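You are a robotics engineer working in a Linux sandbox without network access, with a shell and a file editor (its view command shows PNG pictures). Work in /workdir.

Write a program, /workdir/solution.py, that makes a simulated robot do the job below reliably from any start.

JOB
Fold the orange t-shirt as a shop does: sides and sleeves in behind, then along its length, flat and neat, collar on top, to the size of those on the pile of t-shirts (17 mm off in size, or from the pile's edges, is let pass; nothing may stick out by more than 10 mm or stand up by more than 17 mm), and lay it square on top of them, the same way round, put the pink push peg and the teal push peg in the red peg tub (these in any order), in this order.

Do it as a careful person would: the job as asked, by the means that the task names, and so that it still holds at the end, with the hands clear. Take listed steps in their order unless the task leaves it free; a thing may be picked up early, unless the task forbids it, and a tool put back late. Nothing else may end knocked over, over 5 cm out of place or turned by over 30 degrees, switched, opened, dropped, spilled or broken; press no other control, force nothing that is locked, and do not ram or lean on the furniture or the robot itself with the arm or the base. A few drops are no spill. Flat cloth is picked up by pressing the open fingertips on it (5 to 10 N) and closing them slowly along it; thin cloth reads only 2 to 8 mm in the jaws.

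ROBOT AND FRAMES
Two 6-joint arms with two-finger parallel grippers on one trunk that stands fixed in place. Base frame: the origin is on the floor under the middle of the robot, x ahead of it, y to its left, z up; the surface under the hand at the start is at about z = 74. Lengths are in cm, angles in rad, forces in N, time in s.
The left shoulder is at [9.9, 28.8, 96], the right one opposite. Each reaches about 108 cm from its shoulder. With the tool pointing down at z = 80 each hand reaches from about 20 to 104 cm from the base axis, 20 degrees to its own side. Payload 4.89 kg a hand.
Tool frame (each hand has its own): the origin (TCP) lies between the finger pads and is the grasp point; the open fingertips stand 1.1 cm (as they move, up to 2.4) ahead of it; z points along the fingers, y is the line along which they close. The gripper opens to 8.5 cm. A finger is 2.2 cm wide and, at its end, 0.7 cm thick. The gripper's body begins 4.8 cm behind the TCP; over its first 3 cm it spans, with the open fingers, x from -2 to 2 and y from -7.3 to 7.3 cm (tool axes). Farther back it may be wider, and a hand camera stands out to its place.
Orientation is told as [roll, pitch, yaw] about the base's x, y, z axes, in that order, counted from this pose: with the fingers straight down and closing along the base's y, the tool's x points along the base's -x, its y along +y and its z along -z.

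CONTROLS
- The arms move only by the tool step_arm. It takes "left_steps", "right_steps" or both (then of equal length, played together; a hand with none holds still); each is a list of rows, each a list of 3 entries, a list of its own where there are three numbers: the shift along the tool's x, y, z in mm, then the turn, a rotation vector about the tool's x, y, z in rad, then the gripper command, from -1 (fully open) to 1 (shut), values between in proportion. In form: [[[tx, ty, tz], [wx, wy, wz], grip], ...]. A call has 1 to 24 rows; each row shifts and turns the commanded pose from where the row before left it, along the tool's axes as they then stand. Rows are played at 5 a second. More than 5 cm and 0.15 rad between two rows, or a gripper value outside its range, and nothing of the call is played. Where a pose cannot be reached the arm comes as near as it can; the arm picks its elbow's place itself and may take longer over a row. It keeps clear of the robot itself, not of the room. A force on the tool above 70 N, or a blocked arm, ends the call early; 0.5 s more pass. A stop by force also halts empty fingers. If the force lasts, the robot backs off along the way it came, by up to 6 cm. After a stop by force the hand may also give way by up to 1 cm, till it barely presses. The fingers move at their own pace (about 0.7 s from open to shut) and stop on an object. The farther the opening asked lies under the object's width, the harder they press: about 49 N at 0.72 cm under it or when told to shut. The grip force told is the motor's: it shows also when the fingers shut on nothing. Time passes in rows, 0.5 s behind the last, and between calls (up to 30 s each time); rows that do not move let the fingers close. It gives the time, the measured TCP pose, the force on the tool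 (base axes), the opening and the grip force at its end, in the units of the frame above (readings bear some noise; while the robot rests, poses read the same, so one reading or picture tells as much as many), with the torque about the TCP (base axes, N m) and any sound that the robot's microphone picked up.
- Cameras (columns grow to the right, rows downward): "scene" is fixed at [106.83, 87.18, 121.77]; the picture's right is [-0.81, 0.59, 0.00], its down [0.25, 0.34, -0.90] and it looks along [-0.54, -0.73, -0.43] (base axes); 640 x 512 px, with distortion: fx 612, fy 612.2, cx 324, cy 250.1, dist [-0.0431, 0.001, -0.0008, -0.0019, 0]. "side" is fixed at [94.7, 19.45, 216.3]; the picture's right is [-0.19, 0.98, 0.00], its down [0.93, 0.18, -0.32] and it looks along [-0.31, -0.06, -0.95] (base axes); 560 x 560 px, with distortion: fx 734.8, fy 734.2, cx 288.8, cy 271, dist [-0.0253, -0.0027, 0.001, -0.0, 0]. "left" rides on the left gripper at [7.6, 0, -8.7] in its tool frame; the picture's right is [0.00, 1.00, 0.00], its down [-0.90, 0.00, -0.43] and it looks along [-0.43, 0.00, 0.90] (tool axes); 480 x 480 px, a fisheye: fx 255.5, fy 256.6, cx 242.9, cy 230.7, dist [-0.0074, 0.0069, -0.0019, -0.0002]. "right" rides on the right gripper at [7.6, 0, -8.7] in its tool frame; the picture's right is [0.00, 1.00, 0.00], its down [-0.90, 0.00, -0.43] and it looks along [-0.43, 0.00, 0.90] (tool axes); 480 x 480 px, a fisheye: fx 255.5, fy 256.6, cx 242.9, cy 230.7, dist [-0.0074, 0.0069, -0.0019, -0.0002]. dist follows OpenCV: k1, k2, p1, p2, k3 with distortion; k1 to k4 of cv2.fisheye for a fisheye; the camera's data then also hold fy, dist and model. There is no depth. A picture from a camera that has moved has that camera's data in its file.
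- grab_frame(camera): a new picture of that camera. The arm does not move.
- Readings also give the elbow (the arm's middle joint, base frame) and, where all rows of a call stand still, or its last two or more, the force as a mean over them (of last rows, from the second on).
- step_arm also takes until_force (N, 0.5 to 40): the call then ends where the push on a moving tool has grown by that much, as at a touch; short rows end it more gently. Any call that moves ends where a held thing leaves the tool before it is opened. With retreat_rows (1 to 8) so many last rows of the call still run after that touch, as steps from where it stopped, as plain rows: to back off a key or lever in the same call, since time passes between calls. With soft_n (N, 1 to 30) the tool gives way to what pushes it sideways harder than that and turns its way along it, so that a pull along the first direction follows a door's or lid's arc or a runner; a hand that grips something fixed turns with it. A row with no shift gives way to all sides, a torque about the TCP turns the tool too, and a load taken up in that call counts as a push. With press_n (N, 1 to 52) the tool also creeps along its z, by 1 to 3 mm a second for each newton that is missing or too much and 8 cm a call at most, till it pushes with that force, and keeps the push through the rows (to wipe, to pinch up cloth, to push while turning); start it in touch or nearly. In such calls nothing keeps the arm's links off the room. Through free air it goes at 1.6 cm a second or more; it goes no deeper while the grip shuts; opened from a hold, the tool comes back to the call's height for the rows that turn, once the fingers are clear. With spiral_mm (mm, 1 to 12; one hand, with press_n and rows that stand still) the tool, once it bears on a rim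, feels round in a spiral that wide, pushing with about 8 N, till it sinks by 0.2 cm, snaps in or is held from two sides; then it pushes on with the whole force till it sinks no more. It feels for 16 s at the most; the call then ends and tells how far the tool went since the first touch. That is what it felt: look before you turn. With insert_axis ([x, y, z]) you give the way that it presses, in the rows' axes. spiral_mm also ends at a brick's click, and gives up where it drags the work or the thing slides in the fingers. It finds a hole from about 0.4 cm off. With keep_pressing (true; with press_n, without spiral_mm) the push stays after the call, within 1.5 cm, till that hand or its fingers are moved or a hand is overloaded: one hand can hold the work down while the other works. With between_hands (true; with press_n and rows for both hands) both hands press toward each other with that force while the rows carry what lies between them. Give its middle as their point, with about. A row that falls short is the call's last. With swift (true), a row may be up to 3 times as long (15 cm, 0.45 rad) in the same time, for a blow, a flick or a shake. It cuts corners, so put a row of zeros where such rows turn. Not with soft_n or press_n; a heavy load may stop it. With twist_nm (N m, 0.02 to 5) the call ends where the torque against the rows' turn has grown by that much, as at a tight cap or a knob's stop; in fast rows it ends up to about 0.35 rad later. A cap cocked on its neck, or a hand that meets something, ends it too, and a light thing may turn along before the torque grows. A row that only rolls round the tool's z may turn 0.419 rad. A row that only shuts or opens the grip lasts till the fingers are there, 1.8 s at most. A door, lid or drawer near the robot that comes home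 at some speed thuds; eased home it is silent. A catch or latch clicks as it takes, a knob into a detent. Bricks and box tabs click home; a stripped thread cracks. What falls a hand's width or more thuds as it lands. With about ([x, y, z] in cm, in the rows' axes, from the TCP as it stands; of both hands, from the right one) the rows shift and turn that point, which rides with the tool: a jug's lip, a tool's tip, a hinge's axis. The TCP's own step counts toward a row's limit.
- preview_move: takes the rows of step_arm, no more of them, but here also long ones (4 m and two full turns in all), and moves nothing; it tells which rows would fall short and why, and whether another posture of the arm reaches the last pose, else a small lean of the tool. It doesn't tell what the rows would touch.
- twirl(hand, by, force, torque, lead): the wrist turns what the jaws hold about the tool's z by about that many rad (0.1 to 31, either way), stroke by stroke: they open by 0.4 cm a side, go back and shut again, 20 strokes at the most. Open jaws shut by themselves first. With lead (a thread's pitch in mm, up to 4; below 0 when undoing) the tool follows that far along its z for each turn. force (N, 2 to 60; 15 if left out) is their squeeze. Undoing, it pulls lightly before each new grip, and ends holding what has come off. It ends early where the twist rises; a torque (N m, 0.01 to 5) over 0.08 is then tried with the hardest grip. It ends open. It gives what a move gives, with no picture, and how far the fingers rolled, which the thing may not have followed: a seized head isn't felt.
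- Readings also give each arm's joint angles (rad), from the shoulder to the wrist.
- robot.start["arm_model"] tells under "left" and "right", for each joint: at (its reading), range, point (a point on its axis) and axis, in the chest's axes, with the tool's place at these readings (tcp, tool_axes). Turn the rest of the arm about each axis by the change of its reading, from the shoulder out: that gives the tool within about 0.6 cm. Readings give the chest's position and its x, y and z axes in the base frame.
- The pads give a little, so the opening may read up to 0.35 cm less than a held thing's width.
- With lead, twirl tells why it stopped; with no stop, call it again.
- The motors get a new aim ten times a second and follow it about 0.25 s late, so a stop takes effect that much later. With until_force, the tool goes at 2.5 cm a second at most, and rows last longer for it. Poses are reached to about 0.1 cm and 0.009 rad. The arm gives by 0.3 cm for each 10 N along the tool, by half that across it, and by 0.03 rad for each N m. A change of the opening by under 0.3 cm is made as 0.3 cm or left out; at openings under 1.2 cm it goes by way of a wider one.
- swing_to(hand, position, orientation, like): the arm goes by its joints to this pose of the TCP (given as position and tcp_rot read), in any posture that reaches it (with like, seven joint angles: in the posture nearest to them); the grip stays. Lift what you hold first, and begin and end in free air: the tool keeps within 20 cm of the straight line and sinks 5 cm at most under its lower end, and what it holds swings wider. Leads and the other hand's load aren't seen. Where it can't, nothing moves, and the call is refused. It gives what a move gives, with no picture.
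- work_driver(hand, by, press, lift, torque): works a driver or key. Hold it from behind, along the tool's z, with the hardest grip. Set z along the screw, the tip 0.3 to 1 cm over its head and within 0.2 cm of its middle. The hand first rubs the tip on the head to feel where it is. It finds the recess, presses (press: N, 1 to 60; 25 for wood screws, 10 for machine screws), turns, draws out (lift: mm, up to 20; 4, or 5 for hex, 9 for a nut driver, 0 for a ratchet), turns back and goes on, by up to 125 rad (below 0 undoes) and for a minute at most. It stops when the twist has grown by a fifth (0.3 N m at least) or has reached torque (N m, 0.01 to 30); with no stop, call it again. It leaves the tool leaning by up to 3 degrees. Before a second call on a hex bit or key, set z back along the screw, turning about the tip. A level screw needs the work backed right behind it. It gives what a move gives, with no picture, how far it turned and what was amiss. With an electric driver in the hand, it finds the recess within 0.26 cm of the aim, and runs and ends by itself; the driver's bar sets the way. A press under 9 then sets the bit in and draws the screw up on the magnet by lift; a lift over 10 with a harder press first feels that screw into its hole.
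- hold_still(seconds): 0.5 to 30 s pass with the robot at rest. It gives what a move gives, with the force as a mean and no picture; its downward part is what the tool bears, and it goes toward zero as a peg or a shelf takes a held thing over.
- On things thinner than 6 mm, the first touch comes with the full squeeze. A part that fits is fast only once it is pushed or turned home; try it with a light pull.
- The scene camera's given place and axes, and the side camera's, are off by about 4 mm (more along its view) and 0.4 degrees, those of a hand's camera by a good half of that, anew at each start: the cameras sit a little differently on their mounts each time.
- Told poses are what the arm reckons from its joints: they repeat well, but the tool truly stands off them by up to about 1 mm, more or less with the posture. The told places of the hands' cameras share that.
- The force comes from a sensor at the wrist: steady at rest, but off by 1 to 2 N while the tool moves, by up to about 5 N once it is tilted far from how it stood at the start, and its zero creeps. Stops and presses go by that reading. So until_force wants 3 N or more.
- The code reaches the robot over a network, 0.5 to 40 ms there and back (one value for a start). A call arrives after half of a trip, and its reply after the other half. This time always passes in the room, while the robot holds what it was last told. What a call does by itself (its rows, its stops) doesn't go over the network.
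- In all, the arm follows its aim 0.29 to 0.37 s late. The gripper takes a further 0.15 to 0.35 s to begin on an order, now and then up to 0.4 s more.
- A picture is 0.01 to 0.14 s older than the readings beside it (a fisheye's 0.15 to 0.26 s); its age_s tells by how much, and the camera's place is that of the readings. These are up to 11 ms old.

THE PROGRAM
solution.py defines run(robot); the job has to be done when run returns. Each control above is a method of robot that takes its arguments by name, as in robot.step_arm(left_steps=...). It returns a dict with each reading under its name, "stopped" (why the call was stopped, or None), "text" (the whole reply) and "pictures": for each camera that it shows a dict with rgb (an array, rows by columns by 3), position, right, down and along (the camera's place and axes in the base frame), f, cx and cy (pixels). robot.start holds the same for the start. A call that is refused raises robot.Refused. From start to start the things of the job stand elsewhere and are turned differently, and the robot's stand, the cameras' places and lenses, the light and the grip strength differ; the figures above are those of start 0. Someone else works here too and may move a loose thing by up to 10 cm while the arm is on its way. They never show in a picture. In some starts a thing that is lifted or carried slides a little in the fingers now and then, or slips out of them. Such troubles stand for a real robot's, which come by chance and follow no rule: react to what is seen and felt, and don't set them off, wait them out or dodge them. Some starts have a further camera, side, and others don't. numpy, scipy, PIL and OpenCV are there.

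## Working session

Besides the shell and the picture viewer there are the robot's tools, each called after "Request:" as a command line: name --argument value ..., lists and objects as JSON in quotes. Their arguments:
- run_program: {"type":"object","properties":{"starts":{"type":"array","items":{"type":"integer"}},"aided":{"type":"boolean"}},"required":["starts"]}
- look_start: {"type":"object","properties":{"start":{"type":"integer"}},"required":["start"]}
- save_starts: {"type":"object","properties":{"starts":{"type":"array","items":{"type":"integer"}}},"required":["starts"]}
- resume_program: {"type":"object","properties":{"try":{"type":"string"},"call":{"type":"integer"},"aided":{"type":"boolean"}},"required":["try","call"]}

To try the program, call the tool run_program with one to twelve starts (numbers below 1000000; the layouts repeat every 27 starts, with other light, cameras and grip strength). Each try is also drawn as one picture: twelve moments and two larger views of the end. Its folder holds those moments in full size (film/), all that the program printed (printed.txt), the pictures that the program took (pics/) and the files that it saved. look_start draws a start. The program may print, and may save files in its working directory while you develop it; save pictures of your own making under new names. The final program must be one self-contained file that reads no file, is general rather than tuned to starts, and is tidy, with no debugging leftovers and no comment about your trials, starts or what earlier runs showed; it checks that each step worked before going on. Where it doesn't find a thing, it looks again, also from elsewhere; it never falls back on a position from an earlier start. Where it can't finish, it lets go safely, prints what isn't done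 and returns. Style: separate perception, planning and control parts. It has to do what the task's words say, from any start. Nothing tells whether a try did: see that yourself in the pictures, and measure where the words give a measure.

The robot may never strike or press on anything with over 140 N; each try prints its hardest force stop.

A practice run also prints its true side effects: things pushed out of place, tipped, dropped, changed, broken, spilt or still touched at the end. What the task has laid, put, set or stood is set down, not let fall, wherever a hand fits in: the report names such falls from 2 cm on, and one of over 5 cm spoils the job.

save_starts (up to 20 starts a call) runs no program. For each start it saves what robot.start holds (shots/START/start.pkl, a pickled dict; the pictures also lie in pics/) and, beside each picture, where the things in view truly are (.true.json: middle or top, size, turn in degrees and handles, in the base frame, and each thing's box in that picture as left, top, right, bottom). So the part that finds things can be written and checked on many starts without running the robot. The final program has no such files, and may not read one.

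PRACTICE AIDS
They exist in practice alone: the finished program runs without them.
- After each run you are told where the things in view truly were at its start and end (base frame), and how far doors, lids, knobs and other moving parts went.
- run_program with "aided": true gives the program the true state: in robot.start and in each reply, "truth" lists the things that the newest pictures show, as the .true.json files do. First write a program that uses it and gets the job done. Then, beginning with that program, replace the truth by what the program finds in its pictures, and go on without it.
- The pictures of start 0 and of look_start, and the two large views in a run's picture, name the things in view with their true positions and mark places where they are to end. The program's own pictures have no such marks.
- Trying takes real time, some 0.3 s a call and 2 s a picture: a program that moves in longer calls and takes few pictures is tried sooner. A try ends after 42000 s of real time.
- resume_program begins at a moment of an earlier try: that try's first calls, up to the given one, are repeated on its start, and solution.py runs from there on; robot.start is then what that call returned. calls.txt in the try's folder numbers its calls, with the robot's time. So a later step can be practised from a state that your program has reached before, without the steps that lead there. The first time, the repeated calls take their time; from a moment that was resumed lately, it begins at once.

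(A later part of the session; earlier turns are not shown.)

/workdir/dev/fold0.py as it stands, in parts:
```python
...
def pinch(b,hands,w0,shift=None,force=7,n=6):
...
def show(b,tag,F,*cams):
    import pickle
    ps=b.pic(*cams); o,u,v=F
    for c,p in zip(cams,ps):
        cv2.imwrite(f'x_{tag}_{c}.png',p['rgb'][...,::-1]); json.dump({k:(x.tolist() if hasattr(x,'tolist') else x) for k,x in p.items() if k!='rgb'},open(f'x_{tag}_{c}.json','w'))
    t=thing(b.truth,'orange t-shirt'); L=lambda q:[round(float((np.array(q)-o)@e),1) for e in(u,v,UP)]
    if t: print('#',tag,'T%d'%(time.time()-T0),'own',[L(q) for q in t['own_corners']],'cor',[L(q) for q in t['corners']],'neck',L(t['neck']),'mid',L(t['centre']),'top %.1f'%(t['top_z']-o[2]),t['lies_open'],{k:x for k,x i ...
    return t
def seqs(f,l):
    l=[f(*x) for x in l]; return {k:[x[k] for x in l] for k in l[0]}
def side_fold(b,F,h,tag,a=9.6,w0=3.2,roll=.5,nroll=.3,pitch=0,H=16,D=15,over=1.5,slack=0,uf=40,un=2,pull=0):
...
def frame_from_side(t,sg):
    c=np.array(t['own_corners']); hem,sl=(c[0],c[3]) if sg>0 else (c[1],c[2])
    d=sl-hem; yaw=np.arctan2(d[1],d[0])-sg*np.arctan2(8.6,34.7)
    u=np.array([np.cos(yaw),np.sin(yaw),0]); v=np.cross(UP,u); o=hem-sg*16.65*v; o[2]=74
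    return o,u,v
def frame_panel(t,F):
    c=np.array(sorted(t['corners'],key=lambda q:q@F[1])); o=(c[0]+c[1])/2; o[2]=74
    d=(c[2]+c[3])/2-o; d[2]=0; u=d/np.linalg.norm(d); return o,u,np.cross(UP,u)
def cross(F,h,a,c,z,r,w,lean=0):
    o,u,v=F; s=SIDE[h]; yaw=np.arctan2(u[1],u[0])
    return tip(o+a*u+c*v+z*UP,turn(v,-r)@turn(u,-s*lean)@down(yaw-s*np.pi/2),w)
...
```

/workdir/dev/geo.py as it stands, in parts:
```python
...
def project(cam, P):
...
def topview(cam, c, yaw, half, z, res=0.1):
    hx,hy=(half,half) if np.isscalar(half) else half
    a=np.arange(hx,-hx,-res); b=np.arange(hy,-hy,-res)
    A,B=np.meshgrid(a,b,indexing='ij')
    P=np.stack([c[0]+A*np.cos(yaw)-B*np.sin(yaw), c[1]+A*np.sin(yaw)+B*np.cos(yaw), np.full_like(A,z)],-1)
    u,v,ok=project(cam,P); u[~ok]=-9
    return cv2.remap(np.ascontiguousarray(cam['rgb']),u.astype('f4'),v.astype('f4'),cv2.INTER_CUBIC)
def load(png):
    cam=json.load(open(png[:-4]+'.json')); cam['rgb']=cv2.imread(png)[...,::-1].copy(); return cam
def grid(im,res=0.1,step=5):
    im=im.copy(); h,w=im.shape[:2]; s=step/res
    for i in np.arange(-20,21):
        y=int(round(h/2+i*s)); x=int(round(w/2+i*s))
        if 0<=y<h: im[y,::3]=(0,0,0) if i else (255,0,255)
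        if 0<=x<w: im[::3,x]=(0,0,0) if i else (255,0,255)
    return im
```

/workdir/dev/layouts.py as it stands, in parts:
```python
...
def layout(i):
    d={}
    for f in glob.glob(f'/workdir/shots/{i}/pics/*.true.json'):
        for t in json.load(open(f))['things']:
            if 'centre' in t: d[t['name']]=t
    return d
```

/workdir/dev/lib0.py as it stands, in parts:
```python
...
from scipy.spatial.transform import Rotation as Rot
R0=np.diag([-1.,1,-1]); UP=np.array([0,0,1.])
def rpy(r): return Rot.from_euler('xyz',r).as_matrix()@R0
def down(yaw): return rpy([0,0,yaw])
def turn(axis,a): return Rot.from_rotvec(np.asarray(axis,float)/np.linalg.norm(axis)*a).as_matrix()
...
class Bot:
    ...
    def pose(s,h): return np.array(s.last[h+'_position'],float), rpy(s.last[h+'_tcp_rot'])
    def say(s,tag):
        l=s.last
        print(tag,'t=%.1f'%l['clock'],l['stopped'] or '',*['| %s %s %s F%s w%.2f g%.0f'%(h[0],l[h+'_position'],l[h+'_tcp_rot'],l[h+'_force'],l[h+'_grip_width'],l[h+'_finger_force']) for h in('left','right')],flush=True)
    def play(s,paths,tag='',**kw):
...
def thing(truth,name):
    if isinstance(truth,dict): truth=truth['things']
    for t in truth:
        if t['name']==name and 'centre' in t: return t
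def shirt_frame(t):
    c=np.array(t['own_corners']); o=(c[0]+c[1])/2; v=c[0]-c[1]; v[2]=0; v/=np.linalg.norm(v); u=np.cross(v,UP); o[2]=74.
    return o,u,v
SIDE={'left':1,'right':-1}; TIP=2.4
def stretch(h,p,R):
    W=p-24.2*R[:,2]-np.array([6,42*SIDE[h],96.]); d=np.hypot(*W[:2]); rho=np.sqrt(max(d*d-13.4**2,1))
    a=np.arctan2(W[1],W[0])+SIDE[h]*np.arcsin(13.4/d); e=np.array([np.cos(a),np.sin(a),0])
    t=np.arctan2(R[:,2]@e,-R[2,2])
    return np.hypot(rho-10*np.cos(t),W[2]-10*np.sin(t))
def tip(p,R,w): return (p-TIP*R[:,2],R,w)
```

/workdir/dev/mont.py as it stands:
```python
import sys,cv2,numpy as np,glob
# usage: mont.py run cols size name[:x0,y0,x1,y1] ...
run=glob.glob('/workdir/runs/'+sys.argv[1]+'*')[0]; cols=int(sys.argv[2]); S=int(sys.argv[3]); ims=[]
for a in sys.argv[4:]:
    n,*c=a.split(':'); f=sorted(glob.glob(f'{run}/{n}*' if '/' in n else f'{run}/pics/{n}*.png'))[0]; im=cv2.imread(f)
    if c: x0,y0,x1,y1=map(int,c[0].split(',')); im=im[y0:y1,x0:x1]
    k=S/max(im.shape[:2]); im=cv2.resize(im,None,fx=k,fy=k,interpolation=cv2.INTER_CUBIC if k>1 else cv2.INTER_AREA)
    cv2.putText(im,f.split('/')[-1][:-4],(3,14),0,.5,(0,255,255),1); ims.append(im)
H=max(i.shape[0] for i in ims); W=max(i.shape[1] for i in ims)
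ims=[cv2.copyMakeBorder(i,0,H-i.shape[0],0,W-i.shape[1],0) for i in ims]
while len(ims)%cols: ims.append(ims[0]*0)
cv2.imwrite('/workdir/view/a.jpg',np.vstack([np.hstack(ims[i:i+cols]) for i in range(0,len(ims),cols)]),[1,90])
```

View /workdir/view/a.jpg

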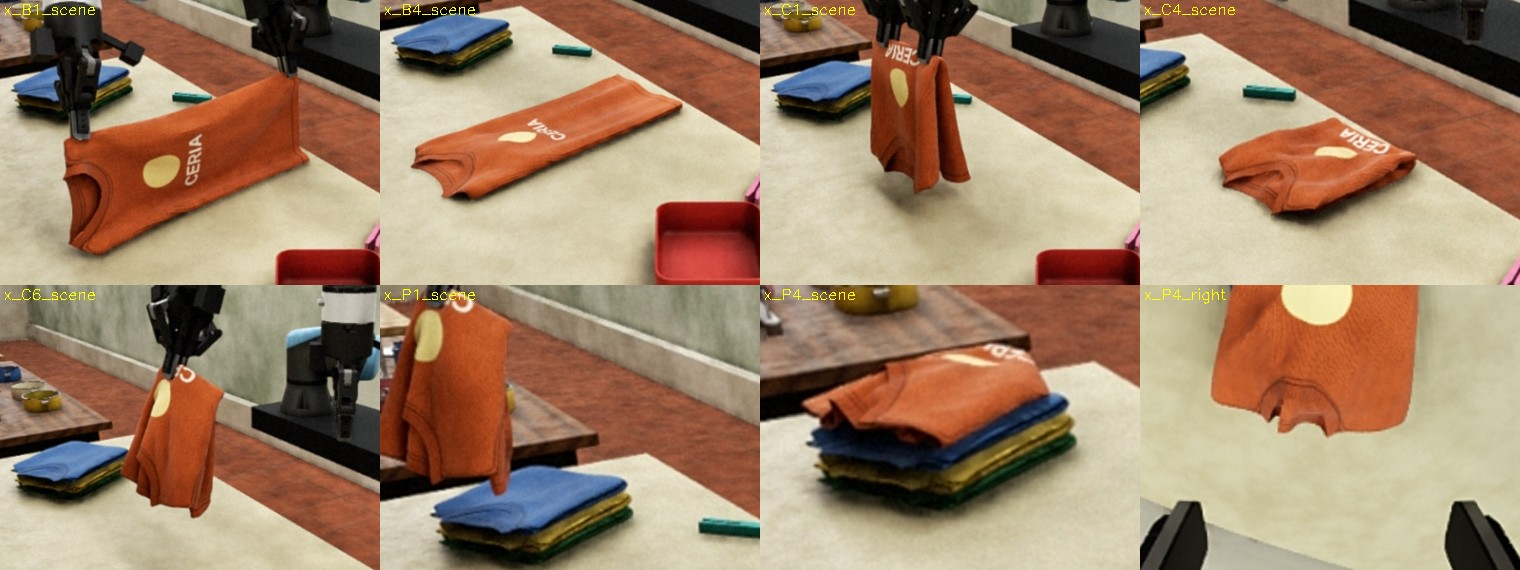

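```bash
cd /workdir; cat > dev/tops.py <<'EOF'
import sys,glob,numpy as np,cv2
sys.path.insert(0,'/workdir/dev'); from geo import *
# tops.py cols half z  run:file[:x,y] ...   auto-centred on the orange blob
cols=int(sys.argv[1]); half=float(sys.argv[2]); res=half*2/(1520//cols); ims=[]
for a in sys.argv[3:]:
    r,n,z=a.split(':'); z=float(z); f=glob.glob(f'/workdir/runs/{r}/x_{n}.png')[0]; cam=load(f)
    im=topview(cam,(75,-10),0,(38,65),z,.3).astype(float); R,G,B=im[...,0],im[...,1],im[...,2]
    m=((R>1.55*G)&(G>1.45*B)&(R>120)).astype('u1'); m=cv2.morphologyEx(m,cv2.MORPH_CLOSE,np.ones((5,5))); m=cv2.morphologyEx(m,cv2.MORPH_OPEN,np.ones((5,5)))
    k,l,st,ce=cv2.connectedComponentsWithStats(m); j=1+np.argmax(st[1:,4]); 
    pts=np.argwhere(l==j)[:,::-1].astype('f4'); (cx,cy),(w,h),an=cv2.minAreaRect(pts); an=(an+45)%90-45
    t=grid(topview(cam,(113-cy*.3,55-cx*.3),np.radians(-an),half,z,res),res); cv2.putText(t,r[-7:]+' '+n,(3,14),0,.5,(0,0,255),1); ims.append(t[:1520//cols,:1520//cols])
while len(ims)%cols: ims.append(ims[0]*0)
cv2.imwrite('/workdir/view/a.jpg',np.vstack([np.hstack(ims[i:i+cols]) for i in range(0,len(ims),cols)])[...,::-1],[1,88])
EOF
python3 dev/mont.py 007_start13 4 380 ./x_C0_side.png:150,150,450,450 ./x_C1_scene.png:60,60,420,380 ./x_C2_scene.png:60,100,420,420 ./x_C4_scene.png:140,120,420,370 ./x_C1_left.png ./x_C1_right.png ./x_C4_right.png ./x_C4_left.png; cp view/a.jpg view/b.jpg; python3 dev/tops.py 4 15 007_start0:C4_side:76 007_start21:C4_right:76 007_start13:C4_right:76 007_start21:P4_side:82;  python3 -c "
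import cv2,numpy as np
cv2.imwrite('view/a.jpg',np.vstack([cv2.imread('view/b.jpg')[:,:1520],cv2.imread('view/a.jpg')]))"
```

```text
(no output)
```

View /workdir/view/a.jpg

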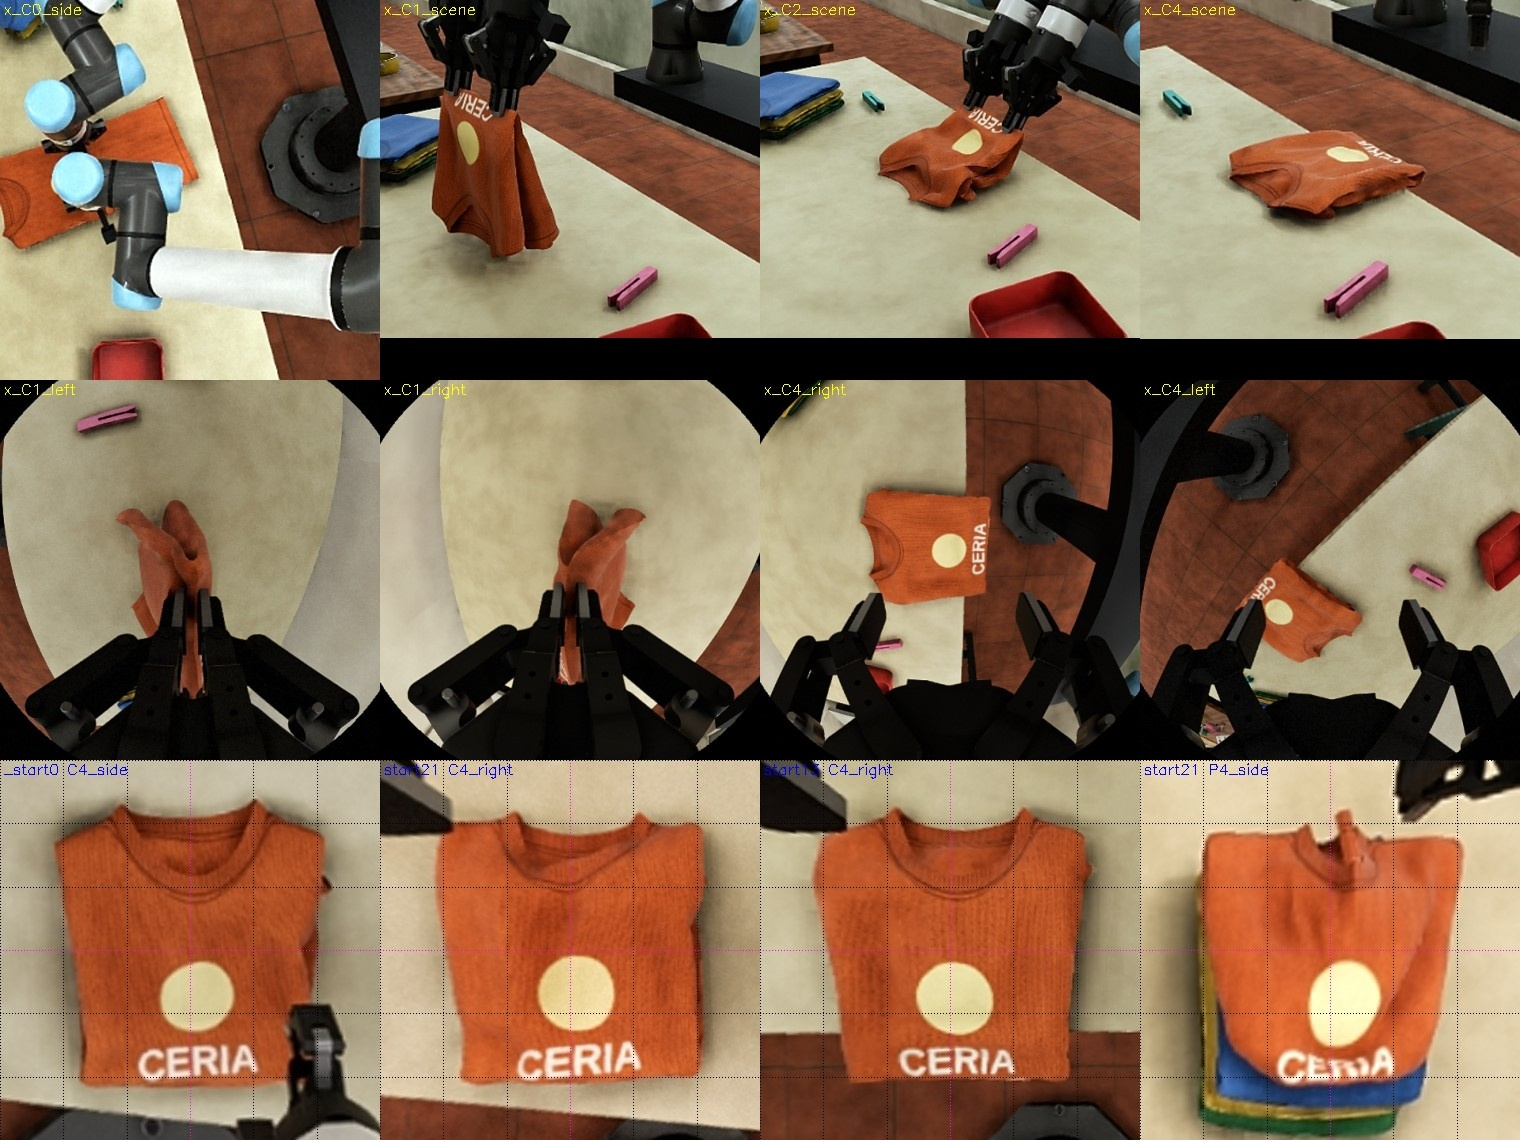

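```bash
cd /workdir; for s in 0 5 13 18 21; do echo == $s; grep -E '^# (C0|C1|C2)' runs/007_start$s/printed.txt | sed 's/, /,/g; s/mid.*top/top/' | cut -c1-230; done; python3 - <<'EOF'
import cv2,numpy as np
ims=[]
for s,n,c in [(0,'C1_scene',(90,110,290,350)),(13,'C1_scene',(70,110,270,350)),(5,'C1_scene',None),(18,'C1_scene',None),(21,'C1_scene',None),(0,'C2_scene',None),(13,'C2_scene',None),(5,'C2_scene',None),(18,'C2_scene',None),(21,'C2_scene',None)]:
    im=cv2.imread(f'runs/007_start{s}/x_{n}.png'); f=im.astype(float); B,G,R=f[...,0],f[...,1],f[...,2]
    import sys; sys.path.insert(0,'dev'); from geo import *
    cam=load(f'runs/007_start{s}/x_{n}.png'); o={0:(50,3),13:(51,-2),5:(46,3),18:(51,-7),21:(44,0)}[s]
    P=np.array([o[0]+(24 if 'C1' in n else 15),o[1]+2,86 if 'C1' in n else 80]); u,v,_=project(cam,P); r=int(17*cam['f']/np.linalg.norm(P-cam['position']))
    ims.append(cv2.resize(cv2.getRectSubPix(im,(2*r,2*r),(float(u),float(v))),(304,304),interpolation=cv2.INTER_CUBIC))
cv2.imwrite('view/a.jpg',np.clip(np.vstack([np.hstack(ims[:5]),np.hstack(ims[5:])])*1.25,0,255).astype('u1'),[1,92])
EOF
```

```text
== 0
# C0 T1600 own [[1.6,4.0,0.2],[1.8,-3.5,0.1],[32.7,4.2,0.5],[31.9,-3.1,0.1]] cor [[40.1,-9.0,0.9],[40.1,8.9,1.7],[2.1,9.7,0.8],[1.9,-9.1,0.5]] neck [41.0,0.5,0.3] top 2.5 0.49 {}
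# C1 T1703 own [[22.3,4.3,2.7],[23.2,-6.2,2.2],[26.0,3.3,8.9],[22.6,-0.4,8.5]] cor [[28.0,-9.0,4.2],[29.0,9.6,5.9],[20.3,9.2,3.4],[19.1,-8.0,3.4]] neck [26.7,0.7,2.9] top 24.4 0.11 {}
# C2 T1836 own [[21.3,3.9,0.2],[19.6,-8.1,0.1],[22.0,3.4,3.0],[19.3,-0.3,1.5]] cor [[25.1,-9.7,0.8],[25.2,11.1,0.5],[9.0,9.3,7.2],[9.6,-8.7,8.0]] neck [26.8,0.3,0.2] top 8.5 0.24 {}
== 5
# C0 T1634 own [[1.8,2.9,0.2],[1.8,-3.7,0.2],[32.8,4.5,0.5],[32.9,-4.9,0.1]] cor [[40.3,-9.4,1.3],[40.5,9.3,1.3],[1.9,9.5,1.1],[2.0,-9.2,0.6]] neck [41.4,0.4,0.2] top 2.2 0.5 {}
# C1 T1752 own [[23.2,4.4,2.6],[23.2,-4.6,2.8],[25.1,3.4,9.3],[22.6,-2.7,8.9]] cor [[27.5,-9.7,4.2],[27.0,9.9,5.3],[20.7,9.6,3.4],[20.8,-9.0,3.3]] neck [26.4,0.2,2.7] top 24.2 0.09 {}
# C2 T1870 own [[21.3,4.2,0.1],[21.6,-5.3,0.2],[21.3,3.4,2.5],[21.1,-2.6,1.5]] cor [[25.2,-10.1,1.4],[25.2,9.9,0.6],[9.3,9.4,7.8],[9.4,-9.2,7.3]] neck [25.8,0.0,0.2] top 8.4 0.23 {}
== 13
# C0 T1484 own [[1.6,2.4,0.2],[1.9,-3.7,0.2],[32.8,4.3,0.5],[31.6,-2.9,0.1]] cor [[39.8,-9.8,0.7],[40.2,9.2,0.5],[1.7,9.2,0.9],[2.0,-9.4,0.4]] neck [41.1,-0.2,0.2] top 2.6 0.5 {}
# C1 T1607 own [[23.0,6.2,1.9],[23.4,-6.3,2.4],[26.2,2.7,8.7],[23.0,-2.0,8.7]] cor [[29.2,-9.8,5.0],[27.5,9.1,5.1],[18.5,8.2,3.9],[18.8,-7.5,3.9]] neck [26.7,-0.3,2.7] top 24.2 0.1 {}
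# C2 T1760 own [[20.4,6.2,0.1],[21.2,-6.5,0.2],[22.6,3.1,2.2],[20.8,-1.6,2.0]] cor [[26.1,-10.2,1.0],[25.5,10.4,0.5],[9.3,9.2,6.7],[9.5,-8.7,7.9]] neck [26.9,-0.3,0.2] top 8.3 0.25 {}
== 18
# C0 T1618 own [[1.6,3.9,0.2],[2.0,-3.9,0.1],[32.7,3.8,0.5],[32.3,-5.1,0.1]] cor [[40.2,-9.8,1.1],[40.4,8.8,1.2],[1.8,9.6,0.4],[2.1,-9.6,0.7]] neck [41.3,0.1,0.2] top 2.3 0.5 {}
# C1 T1732 own [[22.8,6.2,2.3],[22.9,-5.1,2.9],[25.9,2.0,8.6],[23.7,-2.5,8.6]] cor [[28.2,-10.0,4.5],[28.0,9.3,4.1],[19.1,9.6,3.7],[20.0,-9.2,3.5]] neck [27.0,-0.2,2.7] top 24.2 0.11 {}
# C2 T1855 own [[21.3,6.1,0.2],[20.2,-5.5,0.1],[21.6,2.2,1.7],[20.6,-2.3,0.9]] cor [[24.4,-10.7,0.8],[24.5,10.1,0.8],[9.5,9.1,8.2],[9.6,-9.2,5.4]] neck [26.3,-0.6,0.2] top 8.5 0.24 {}
== 21
# C0 T1579 own [[1.5,4.0,0.2],[1.7,-3.6,0.1],[32.9,4.2,0.5],[32.4,-3.6,0.1]] cor [[40.3,-9.1,1.3],[39.9,9.3,1.5],[1.7,9.6,0.9],[1.9,-9.5,1.6]] neck [41.1,0.5,0.2] top 2.4 0.51 {}
# C1 T1695 own [[21.5,5.0,2.7],[24.1,-5.0,2.5],[24.0,2.2,8.7],[22.2,-0.2,8.6]] cor [[27.5,-9.4,4.1],[29.7,8.5,6.2],[17.9,8.8,4.1],[20.7,-9.0,3.1]] neck [25.5,0.1,2.8] top 24.3 0.11 {}
# C2 T1865 own [[20.7,4.7,0.1],[23.1,-5.5,0.4],[21.6,1.9,1.9],[19.9,-0.1,1.0]] cor [[25.2,-10.1,0.9],[27.5,7.7,0.9],[9.6,9.1,8.0],[9.8,-9.3,5.4]] neck [24.9,-1.5,0.4] top 8.5 0.23 {}
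```

View /workdir/view/a.jpg

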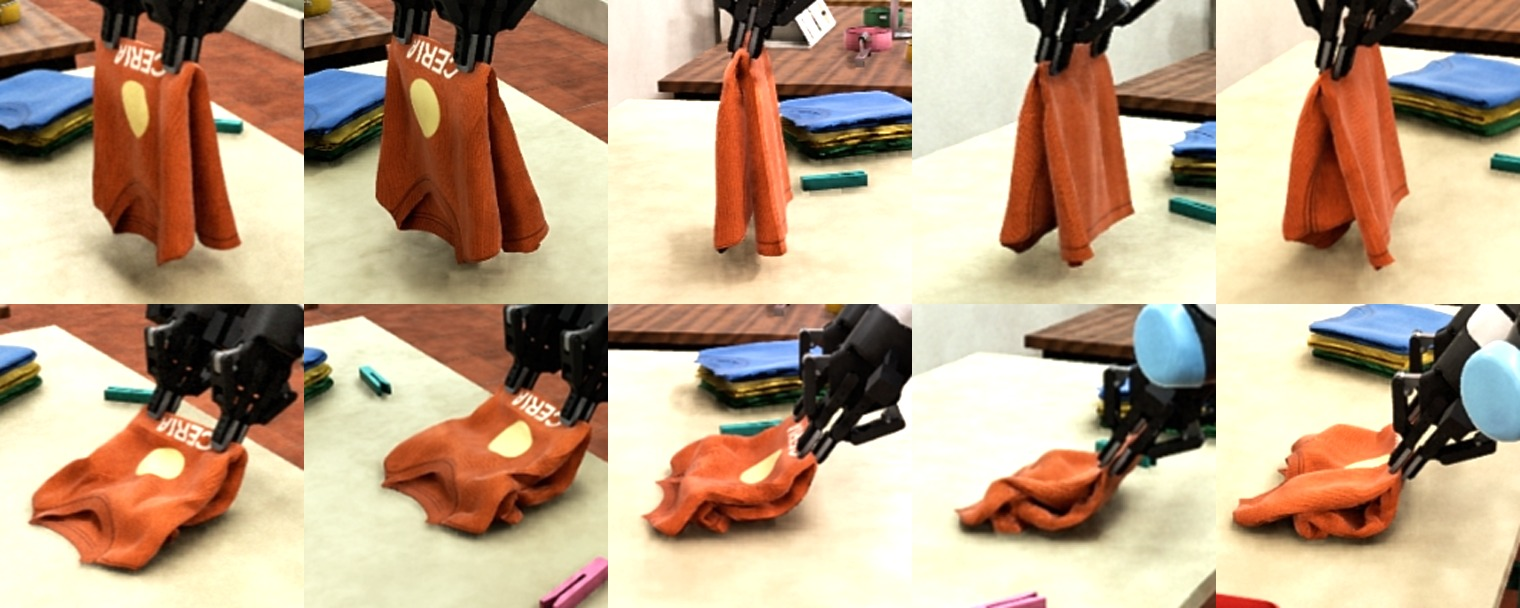

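```bash
cd /workdir; cat > dev/reach1.py <<'EOF'
import sys; sys.path.insert(0,'/workdir/dev')
from lib0 import *; from layouts import *; import geo
def pile_of(i):
    b=layout(i).get('folded blue t-shirt')
    if b: return np.array(b['centre'][:2]),b['yaw']+90,''
    s=pickle.load(open(f'/workdir/shots/{i}/start.pkl','rb')); best=None
    for c in s['pictures'].values():
        im=geo.topview(c,(75,-40),0,30,79.8,.2).astype(float); m=((im[...,2]>1.5*im[...,0])&(im[...,2]>1.15*im[...,1])&(im[...,2]>60)).astype('u1')
        k,l,st,_=cv2.connectedComponentsWithStats(m)
        if k<2: continue
        j=1+np.argmax(st[1:,4]); (cx,cy),(w,h),an=cv2.minAreaRect(np.argwhere(l==j)[:,::-1].astype('f4')); e=abs(w*h*.04-410)
        if best is None or e<best[0]: best=(e,np.array([105-cy*.2,-10-cx*.2]),-((an+45)%90-45))
    return best[1],best[2],'~'
EDGE={0:45.8,1:55.8,2:40.8,3:50.8,4:50.8,5:40.8,6:40.8,7:40.8,8:50.8,9:50.8,10:50.8,11:45.8,12:45.8,13:45.8,14:45.8,15:45.8,16:50.8,17:55.8,18:45.8,19:45.8,20:45.8,21:40.8,22:50.8,23:45.8,24:50.8,25:40.8,26:40.8}
if __name__=='__main__':
  for i in range(27):
    c,yaw,f=pile_of(i); y=np.radians(yaw); u=np.array([np.cos(y),np.sin(y),0]); v=np.cross(UP,u); o=np.array([*c,80.2])-11.45*u
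    res=[]
    for lean,r in((.3,.6),(.45,.7),(.45,.9)):
      for ph in range(0,60,2):
        p=np.radians(ph); d=-np.cos(p)*u-np.sin(p)*v; ax=np.cross(UP,d); hinge=o+21*u+9*v; worst=0
        for th in np.radians([90,70,45,20,0]):
            M=turn(ax,-th); q=hinge+M@(o+1.5*u+6.8*v-hinge)+UP*1.5*np.cos(th)-d*2*np.sin(th)
            R=M@turn(v,-(r+th))@turn(u,-lean)@down(y-np.pi/2)
            worst=max(worst,stretch('left',*tip(q,R,0)[:2]))
        if worst<80.5: break
      res.append(ph)
    L=layout(i); o,u,v=shirt_frame(L['orange t-shirt']); sy=np.arctan2(u[1],u[0]); out=[]
    for h,sg in SIDE.items():
        for back,sh,D in ((0,0,14),(max(0,o[0]-16.6*abs(u[1])-EDGE[i]-1.5),2.5,16.5)):
          P=lambda a,c,z:o+(a-back)*u+(c-sg*sh)*v+z*UP
          for pit in range(0,70,2):
            if all(stretch(h,*tip(P(40,sg*c,z),turn(u,-sg*r)@turn(v,-np.radians(pit))@down(sy),0)[:2])<80.7 for c,z,r in [(9.6,0,0),(8.2-D,16,.75)]): break
          out.append(pit)
    print(i,f,c.round(0),round(yaw),'skew',res,'pitch L1 L2 R1 R2',out)
EOF
python3 dev/reach1.py
```

```text
0 ~ [ 73. -40.] 31 skew [6, 0, 0] pitch L1 L2 R1 R2 [0, 0, 6, 8]
1  [ 83. -41.] -8 skew [34, 32, 58] pitch L1 L2 R1 R2 [20, 36, 22, 26]
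2 ~ [ 73. -50.] -24 skew [42, 42, 58] pitch L1 L2 R1 R2 [0, 2, 0, 0]
3  [ 79. -32.] -19 skew [22, 18, 14] pitch L1 L2 R1 R2 [2, 4, 20, 22]
4  [ 83. -46.] -15 skew [48, 58, 58] pitch L1 L2 R1 R2 [68, 28, 24, 8]
5  [ 66. -40.] 30 skew [0, 0, 0] pitch L1 L2 R1 R2 [0, 0, 0, 0]
6  [ 66. -49.] 10 skew [16, 10, 10] pitch L1 L2 R1 R2 [0, 0, 0, 0]
7  [ 73. -47.] 20 skew [58, 14, 16] pitch L1 L2 R1 R2 [0, 0, 0, 0]
8  [ 87. -34.] 7 skew [24, 20, 22] pitch L1 L2 R1 R2 [2, 4, 20, 22]
9 ~ [ 77. -47.] 8 skew [58, 24, 58] pitch L1 L2 R1 R2 [12, 10, 22, 16]
10 ~ [ 73. -41.] -9 skew [18, 12, 10] pitch L1 L2 R1 R2 [10, 4, 20, 14]
11  [ 72. -52.] -5 skew [34, 32, 58] pitch L1 L2 R1 R2 [10, 12, 4, 0]
12 ~ [ 84. -29.] 11 skew [12, 4, 0] pitch L1 L2 R1 R2 [0, 0, 12, 16]
13  [ 77. -43.] 31 skew [58, 58, 58] pitch L1 L2 R1 R2 [0, 0, 2, 2]
14 ~ [ 81. -48.] 7 skew [58, 58, 58] pitch L1 L2 R1 R2 [0, 0, 12, 10]
15 ~ [ 71. -39.] -11 skew [14, 8, 2] pitch L1 L2 R1 R2 [0, 0, 8, 8]
16  [ 79. -34.] -18 skew [24, 20, 18] pitch L1 L2 R1 R2 [0, 0, 40, 40]
17  [ 74. -36.] -2 skew [10, 4, 0] pitch L1 L2 R1 R2 [10, 12, 68, 68]
18  [ 70. -48.] 8 skew [18, 12, 12] pitch L1 L2 R1 R2 [0, 0, 0, 0]
19 ~ [ 79. -36.] 3 skew [16, 10, 8] pitch L1 L2 R1 R2 [0, 0, 16, 8]
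20  [ 70. -34.] -1 skew [0, 0, 0] pitch L1 L2 R1 R2 [6, 0, 20, 4]
21  [ 70. -43.] -20 skew [24, 20, 18] pitch L1 L2 R1 R2 [0, 0, 0, 0]
22  [ 82. -40.] 16 skew [20, 16, 18] pitch L1 L2 R1 R2 [16, 10, 14, 6]
23 ~ [ 75. -31.] -13 skew [10, 2, 0] pitch L1 L2 R1 R2 [0, 0, 18, 18]
24 ~ [ 91. -51.] 14 skew [58, 58, 58] pitch L1 L2 R1 R2 [26, 22, 20, 10]
25  [ 69. -42.] -3 skew [12, 6, 2] pitch L1 L2 R1 R2 [0, 0, 0, 0]
26  [ 68. -56.] 13 skew [58, 58, 58] pitch L1 L2 R1 R2 [2, 0, 0, 0]
```

```bash
cd /workdir; python3 - <<'EOF'
import re
s=open('dev/lib0.py').read()
if 'def log' not in s:
    s=s.replace("R0=np.diag","def log(*a):\n    with open('log.txt','a') as f: print(*a,file=f)\nR0=np.diag",1).replace("print(tag,","log(tag,").replace(",flush=True","")
    open('dev/lib0.py','w').write(s)
s=open('dev/fold0.py').read().replace("print('#'","log('#'"); open('dev/fold0.py','w').write(s)
EOF
cat > dev/lay0.py <<'EOF'
EX=np.array([1.,0,0]); EY=np.array([0,1.,0])
def pair(c,Q,r,w,g,lean,hands):
    return {h:tip(c+SIDE[h]*g*Q[:,1],Q@turn(EY,-r)@turn(EX,-SIDE[h]*lean[h])@down(-SIDE[h]*np.pi/2),w) for h in hands}
def move_pair(b,keys,g,lean,hands,step=3,tag='',w=0):
    paths={h:[] for h in hands}
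    for (c0,Q0,r0),(c1,Q1,r1) in zip(keys,keys[1:]):
        rv=Rot.from_matrix(Q0.T@Q1).as_rotvec(); A=pair(c0,Q0,r0,w,g,lean,hands); B=pair(c1,Q1,r1,w,g,lean,hands)
        n=max(1,*[int(np.ceil(max(np.linalg.norm(A[h][0]-B[h][0])/step,Rot.from_matrix(A[h][1].T@B[h][1]).magnitude()/.125))) for h in hands])
        for t in np.arange(1,n+1)/n:
            for h,x in pair(c0+t*(c1-c0),Q0@Rot.from_rotvec(rv*t).as_matrix(),r0+t*(r1-r0),w,g,lean,hands).items(): paths[h].append(x)
    b.play(paths,tag)
def lay_keys(PF,phi,r0,r1,drag,sag=.1,reach=19.7,depth=1.6):
    o,u,v=PF; d=-np.cos(phi)*u-np.sin(phi)*v; ax=-np.cross(UP,d); Q=np.column_stack([u,v,UP])
    hinge=o+(depth+reach)*u+9*v+.3*UP; keys=[]
    for th in np.radians([90,77,64,51,38,25,12,0]):
        M=turn(ax,th); a=o+depth*u+.3*UP-hinge; al=(a@ax)*ax; f=th/(np.pi/2)
        keys.append((hinge+al+(1-sag*np.sin(2*th))*(M@(a-al))+1.3*(1-f)*UP-d*drag*f,M@Q,th+r1+(r0-r1)*f))
    return keys
def length_fold(b,F,PF,phi=0,one=False,um=20.5,w0=4,g=7.1,lean=None,r0=.7,r1=.7,drag=2.5,sag=.1,spread=.1):
    o,u,v=F; Q=np.column_stack([u,v,UP]); hands=list(SIDE); lean=lean or {'left':.4,'right':.1}
    f=lambda z:{h:(lambda x:(x[0]+UP*1.1*np.sin(lean[h]),x[1],x[2]))(x) for h,x in pair(o+um*u+z*UP,Q,0,w0,g,lean,hands).items()}
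    b.go(seqs(f,[(14,),(1.1,)]),step=4.8,tag='above'); pinch(b,hands,w0); show(b,'C0',F,'left','right','scene','side')
    H=turn(v,np.pi/2)@Q; g+=spread
    K=[(o+um*u+.6*UP,H,np.pi/2),(o+(um+1)*u+8*UP,H,np.pi/2+.1),(o+(um+2)*u+24*UP,H,np.pi/2+.35)]
    move_pair(b,K,g,lean,hands,2.8,'lift'); show(b,'C1',F,'left','right','scene','side')
    L=lay_keys(PF,phi,r0,r1,drag,sag); c,Qs,r=L[0]
    mid=(np.array([*(K[-1][0][:2]),c[2]+2.5]),turn(u,-phi)@H,r-.1)
    move_pair(b,[K[-1],mid],g,lean,hands,3,'up')
    if one:
        p,R=b.pose('left'); z=R[:,2]
        b.go({'left':[(p,R,2.5),(p-.05*z,R,2.5),(p-.1*z,R,2.5),(p-5*z,R,2.5),(p-8*z+14*v,R,2.5)]},tag='free'); hands=['right']
    show(b,'C2',F,*hands,'scene','side')
    move_pair(b,[mid,(c+2.5*UP,Qs,r),L[0]],g,lean,hands,3.2,'carry'); show(b,'P1',PF,*hands,'scene','side')
    move_pair(b,L[:5],g,lean,hands,2.4,'lay'); show(b,'P2',PF,*hands,'scene','side')
    move_pair(b,L[4:],g,lean,hands,1.8,'lay'); show(b,'P3',PF,*hands,'scene','side')
    go={}
    for h in hands:
        p,R=b.pose(h); z=R[:,2]; go[h]=[(p,R,2.6),(p-.05*z,R,2.6),(p-.1*z,R,2.6),(p-3.5*z-1*PF[1],R,2.6),(p-9*z+2*UP,R,2.6)]
    b.go(go,step=2.5,tag='open')
    b.go({'left':(np.array([50,5,102.]),down(-1.),8.5)},step=4.8,tag='park')
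    b.go({'right':(PF[0]+9*PF[1]+27*UP,down(np.arctan2(PF[1][1],PF[1][0]))@turn([0,1,0],.1),8.5)},step=4.8,tag='park'); show(b,'P4',PF,'right','scene','side')
EOF
cat > dev/e5.py <<'EOF'
VAR={ # left start x: pile, pitches, lay params
50.0:((66,-40),(0,0),dict()),                 #5
60.79:((70,-34),(.15,.45),dict(drag=5,sag=.05)),  #20
66.87:((69,-42),(0,0),dict(phi=.2,drag=1)),   #25
69.34:((70,-43),(0,0),dict(phi=.45)),         #21
65.24:((70,-48),(0,.1),dict(phi=.63)),        #18
51.73:((73,-47),(0,.1),dict(phi=.63,one=True,lean={'left':.1,'right':.1})), #7
55.46:((77,-43),(0,.2),dict(phi=.63,one=True,drag=5,sag=.05,g=7.6,lean={'left':.1,'right':.4})), #13
52.04:((73,-40),(0,.3),dict(phi=.75,one=True,w0=6,drag=4,lean={'left':.1,'right':.25})), #0
}
def run(robot):
    b=Bot(robot); pile,pit,kw=VAR[robot.start['left_position'][0]]
    F=shirt_frame(thing(robot.start['truth'],'orange t-shirt'))
    t=side_fold(b,F,'left','A',pitch=pit[0],D=15.5,over=2.5,roll=.65,slack=.5,uf=40.3,pull=.15)
    F=frame_from_side(t,-1)
    t=side_fold(b,F,'right','B',pitch=pit[1],D=16.5,over=1.5,roll=.65,slack=.5,uf=40.3,pull=.15)
    F=frame_panel(t,F)
    b.go({'right':(np.array([pile[0]-3,pile[1],105.]),None,8.5)},step=4.8); show(b,'look',F,'right'); p=thing(b.truth,'folded blue t-shirt'); log(p)
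    y=np.radians(p['yaw']+90); pu=np.array([np.cos(y),np.sin(y),0]); PF=(np.array([*p['centre'][:2],80.2])-11.45*pu,pu,np.cross(UP,pu))
    json.dump([x.tolist() for x in PF],open('pf.json','w'))
    length_fold(b,F,PF,**kw)
EOF
cat dev/lib0.py dev/fold0.py dev/lay0.py dev/e5.py > solution.py
cat > dev/fake.py <<'EOF'
"""kinematics-only stand-in: checks row limits and arm stretch of solution.py"""
import sys,pickle,os,numpy as np,importlib.util
sys.path.insert(0,'/workdir/dev'); from lib0 import *; from layouts import layout; from reach1 import pile_of
class Fake:
    class Refused(Exception): pass
    def __init__(s,i):
        s.start=pickle.load(open(f'/workdir/shots/{i}/start.pkl','rb')); L=layout(i); c,y,_=pile_of(i)
        L['folded blue t-shirt']={'name':'folded blue t-shirt','centre':[*c,79.2],'yaw':y-90}; s.start['truth']=list(L.values()); s.cur=dict(s.start); s.worst=[]; s.t=0
    def step_arm(s,**kw):
        s.cur=dict(s.cur); wo=0
        for h in SIDE:
            if h+'_steps' not in kw: continue
            p=np.array(s.cur[h+'_position']); R=rpy(s.cur[h+'_tcp_rot']); n=len(kw[h+'_steps']); assert n<=24
            for t,w,g in kw[h+'_steps']:
                assert np.linalg.norm(t)<=50 and np.linalg.norm(w)<=.15,(t,w)
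                p=p+R@t/10; R=R@Rot.from_rotvec(w).as_matrix(); wo=max(wo,stretch(h,p,R))
            s.cur[h+'_position']=p.round(2).tolist(); s.cur[h+'_tcp_rot']=Rot.from_matrix(R@R0).as_euler('xyz').round(3).tolist()
        s.t+=.5+.2*n; s.cur['clock']=s.t
        if wo>80.5: s.worst.append((round(s.t),round(float(wo),1)))
        return s.cur
    def grab_frame(s,camera): return s.start
os.makedirs('/tmp/fk',exist_ok=True); os.chdir('/tmp/fk')
sp=importlib.util.spec_from_file_location('sol','/workdir/solution.py'); m=importlib.util.module_from_spec(sp); sp.loader.exec_module(m)
for i in map(int,sys.argv[1:]):
    f=Fake(i); m.run(f); print(i,'t',round(f.t),f.worst)
EOF
python3 dev/fake.py 5 20 25 21 18 7 13 0
```

```text
5 t 62 [(20, 80.7), (27, 81.1), (29, 80.9)]
20 t 62 [(4, 80.7), (10, 81.2), (12, 81.0), (27, 81.0), (29, 80.9)]
25 t 62 [(20, 81.7), (24, 80.5), (26, 81.9), (28, 81.7)]
21 t 64 []
18 t 63 [(3, 81.3), (9, 81.5), (11, 81.3)]
7 t 65 []
13 t 65 []
0 t 66 []
```

```bash
cd /workdir; ls; ls dev runs; cat dev/lib0.py
```

```text
__pycache__
dev
pics
runs
shots
solution.py
start0
view
dev:
e1.py
e2.py
e3.py
e4.py
e5.py
fake.py
fold0.py
geo.py
lay0.py
layouts.py
lib0.py
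mont.py
reach1.py
tops.py

runs:
003_start0
004_start0
004_start15
005_start25
006_start25
007_start0
007_start13
007_start18
007_start21
007_start5
007_start7
import numpy as np, cv2, json, time
from scipy.spatial.transform import Rotation as Rot
def log(*a):
    with open('log.txt','a') as f: print(*a,file=f)
R0=np.diag([-1.,1,-1]); UP=np.array([0,0,1.])
def rpy(r): return Rot.from_euler('xyz',r).as_matrix()@R0
def down(yaw): return rpy([0,0,yaw])
def turn(axis,a): return Rot.from_rotvec(np.asarray(axis,float)/np.linalg.norm(axis)*a).as_matrix()
def gcmd(w): return float(np.clip(1-2*w/8.5,-1,1))
class Bot:
    def __init__(s,robot):
        s.r=robot; s.last=robot.start
        s.w={h:(8.5 if robot.start[h+'_grip_width']>8 else 0. if robot.start[h+'_grip_width']<1.3 else robot.start[h+'_grip_width']) for h in('left','right')}
    def pose(s,h): return np.array(s.last[h+'_position'],float), rpy(s.last[h+'_tcp_rot'])
    def say(s,tag):
        l=s.last
        log(tag,'t=%.1f'%l['clock'],l['stopped'] or '',*['| %s %s %s F%s w%.2f g%.0f'%(h[0],l[h+'_position'],l[h+'_tcp_rot'],l[h+'_force'],l[h+'_grip_width'],l[h+'_finger_force']) for h in('left','right')])
    def play(s,paths,tag='',**kw):
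        n=len(next(iter(paths.values())))
        rows={}
        for h,path in paths.items():
            p,R=s.pose(h); out=[]
            for q,Q,w in path:
                out.append([(R.T@(q-p)*10).tolist(),Rot.from_matrix(R.T@Q).as_rotvec().tolist(),gcmd(w)]); p,R=q,Q
            rows[h]=out; s.w[h]=path[-1][2]
        for i in range(0,n,24):
            s.last=s.r.step_arm(**{h+'_steps':r[i:i+24] for h,r in rows.items()},**kw)
            if s.last['stopped']: break
        s.say(tag); return s.last
    def go(s,goals,step=4.0,ang=0.14,tag='',**kw):
        """goals: hand -> list of (p,R,w) waypoints"""
        goals={h:(g if isinstance(g,list) else [g]) for h,g in goals.items()}
        cur={h:(*s.pose(h),s.w[h]) for h in goals}; paths={h:[] for h in goals}
        for k in range(len(next(iter(goals.values())))):
            nxt={h:tuple(c if g is None else g for c,g in zip(cur[h],goals[h][k])) for h in goals}
            rv={h:Rot.from_matrix(cur[h][1].T@nxt[h][1]).as_rotvec() for h in goals}
            n=max(1,*[int(np.ceil(max(np.linalg.norm(nxt[h][0]-cur[h][0])/step,np.linalg.norm(rv[h])/ang))) for h in goals])
            for h in goals:
                for i in range(1,n+1):
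                    t=i/n; paths[h].append((cur[h][0]+t*(np.asarray(nxt[h][0])-cur[h][0]),cur[h][1]@Rot.from_rotvec(rv[h]*t).as_matrix(),cur[h][2]+t*(nxt[h][2]-cur[h][2])))
            cur=nxt
        return s.play(paths,tag,**kw)
    def raw(s,tag='',**kw):
        s.last=s.r.step_arm(**kw); s.say(tag); return s.last
    def pic(s,*cams):
        out=[]
        for c in cams:
            r=s.r.grab_frame(camera=c); out.append(r['pictures'][c]); s.truth=r.get('truth')
        return out
def thing(truth,name):
    if isinstance(truth,dict): truth=truth['things']
    for t in truth:
        if t['name']==name and 'centre' in t: return t
def shirt_frame(t):
    c=np.array(t['own_corners']); o=(c[0]+c[1])/2; v=c[0]-c[1]; v[2]=0; v/=np.linalg.norm(v); u=np.cross(v,UP); o[2]=74.
    return o,u,v
SIDE={'left':1,'right':-1}; TIP=2.4
def stretch(h,p,R):
    W=p-24.2*R[:,2]-np.array([6,42*SIDE[h],96.]); d=np.hypot(*W[:2]); rho=np.sqrt(max(d*d-13.4**2,1))
    a=np.arctan2(W[1],W[0])+SIDE[h]*np.arcsin(13.4/d); e=np.array([np.cos(a),np.sin(a),0])
    t=np.arctan2(R[:,2]@e,-R[2,2])
    return np.hypot(rho-10*np.cos(t),W[2]-10*np.sin(t))
def tip(p,R,w): return (p-TIP*R[:,2],R,w)
```

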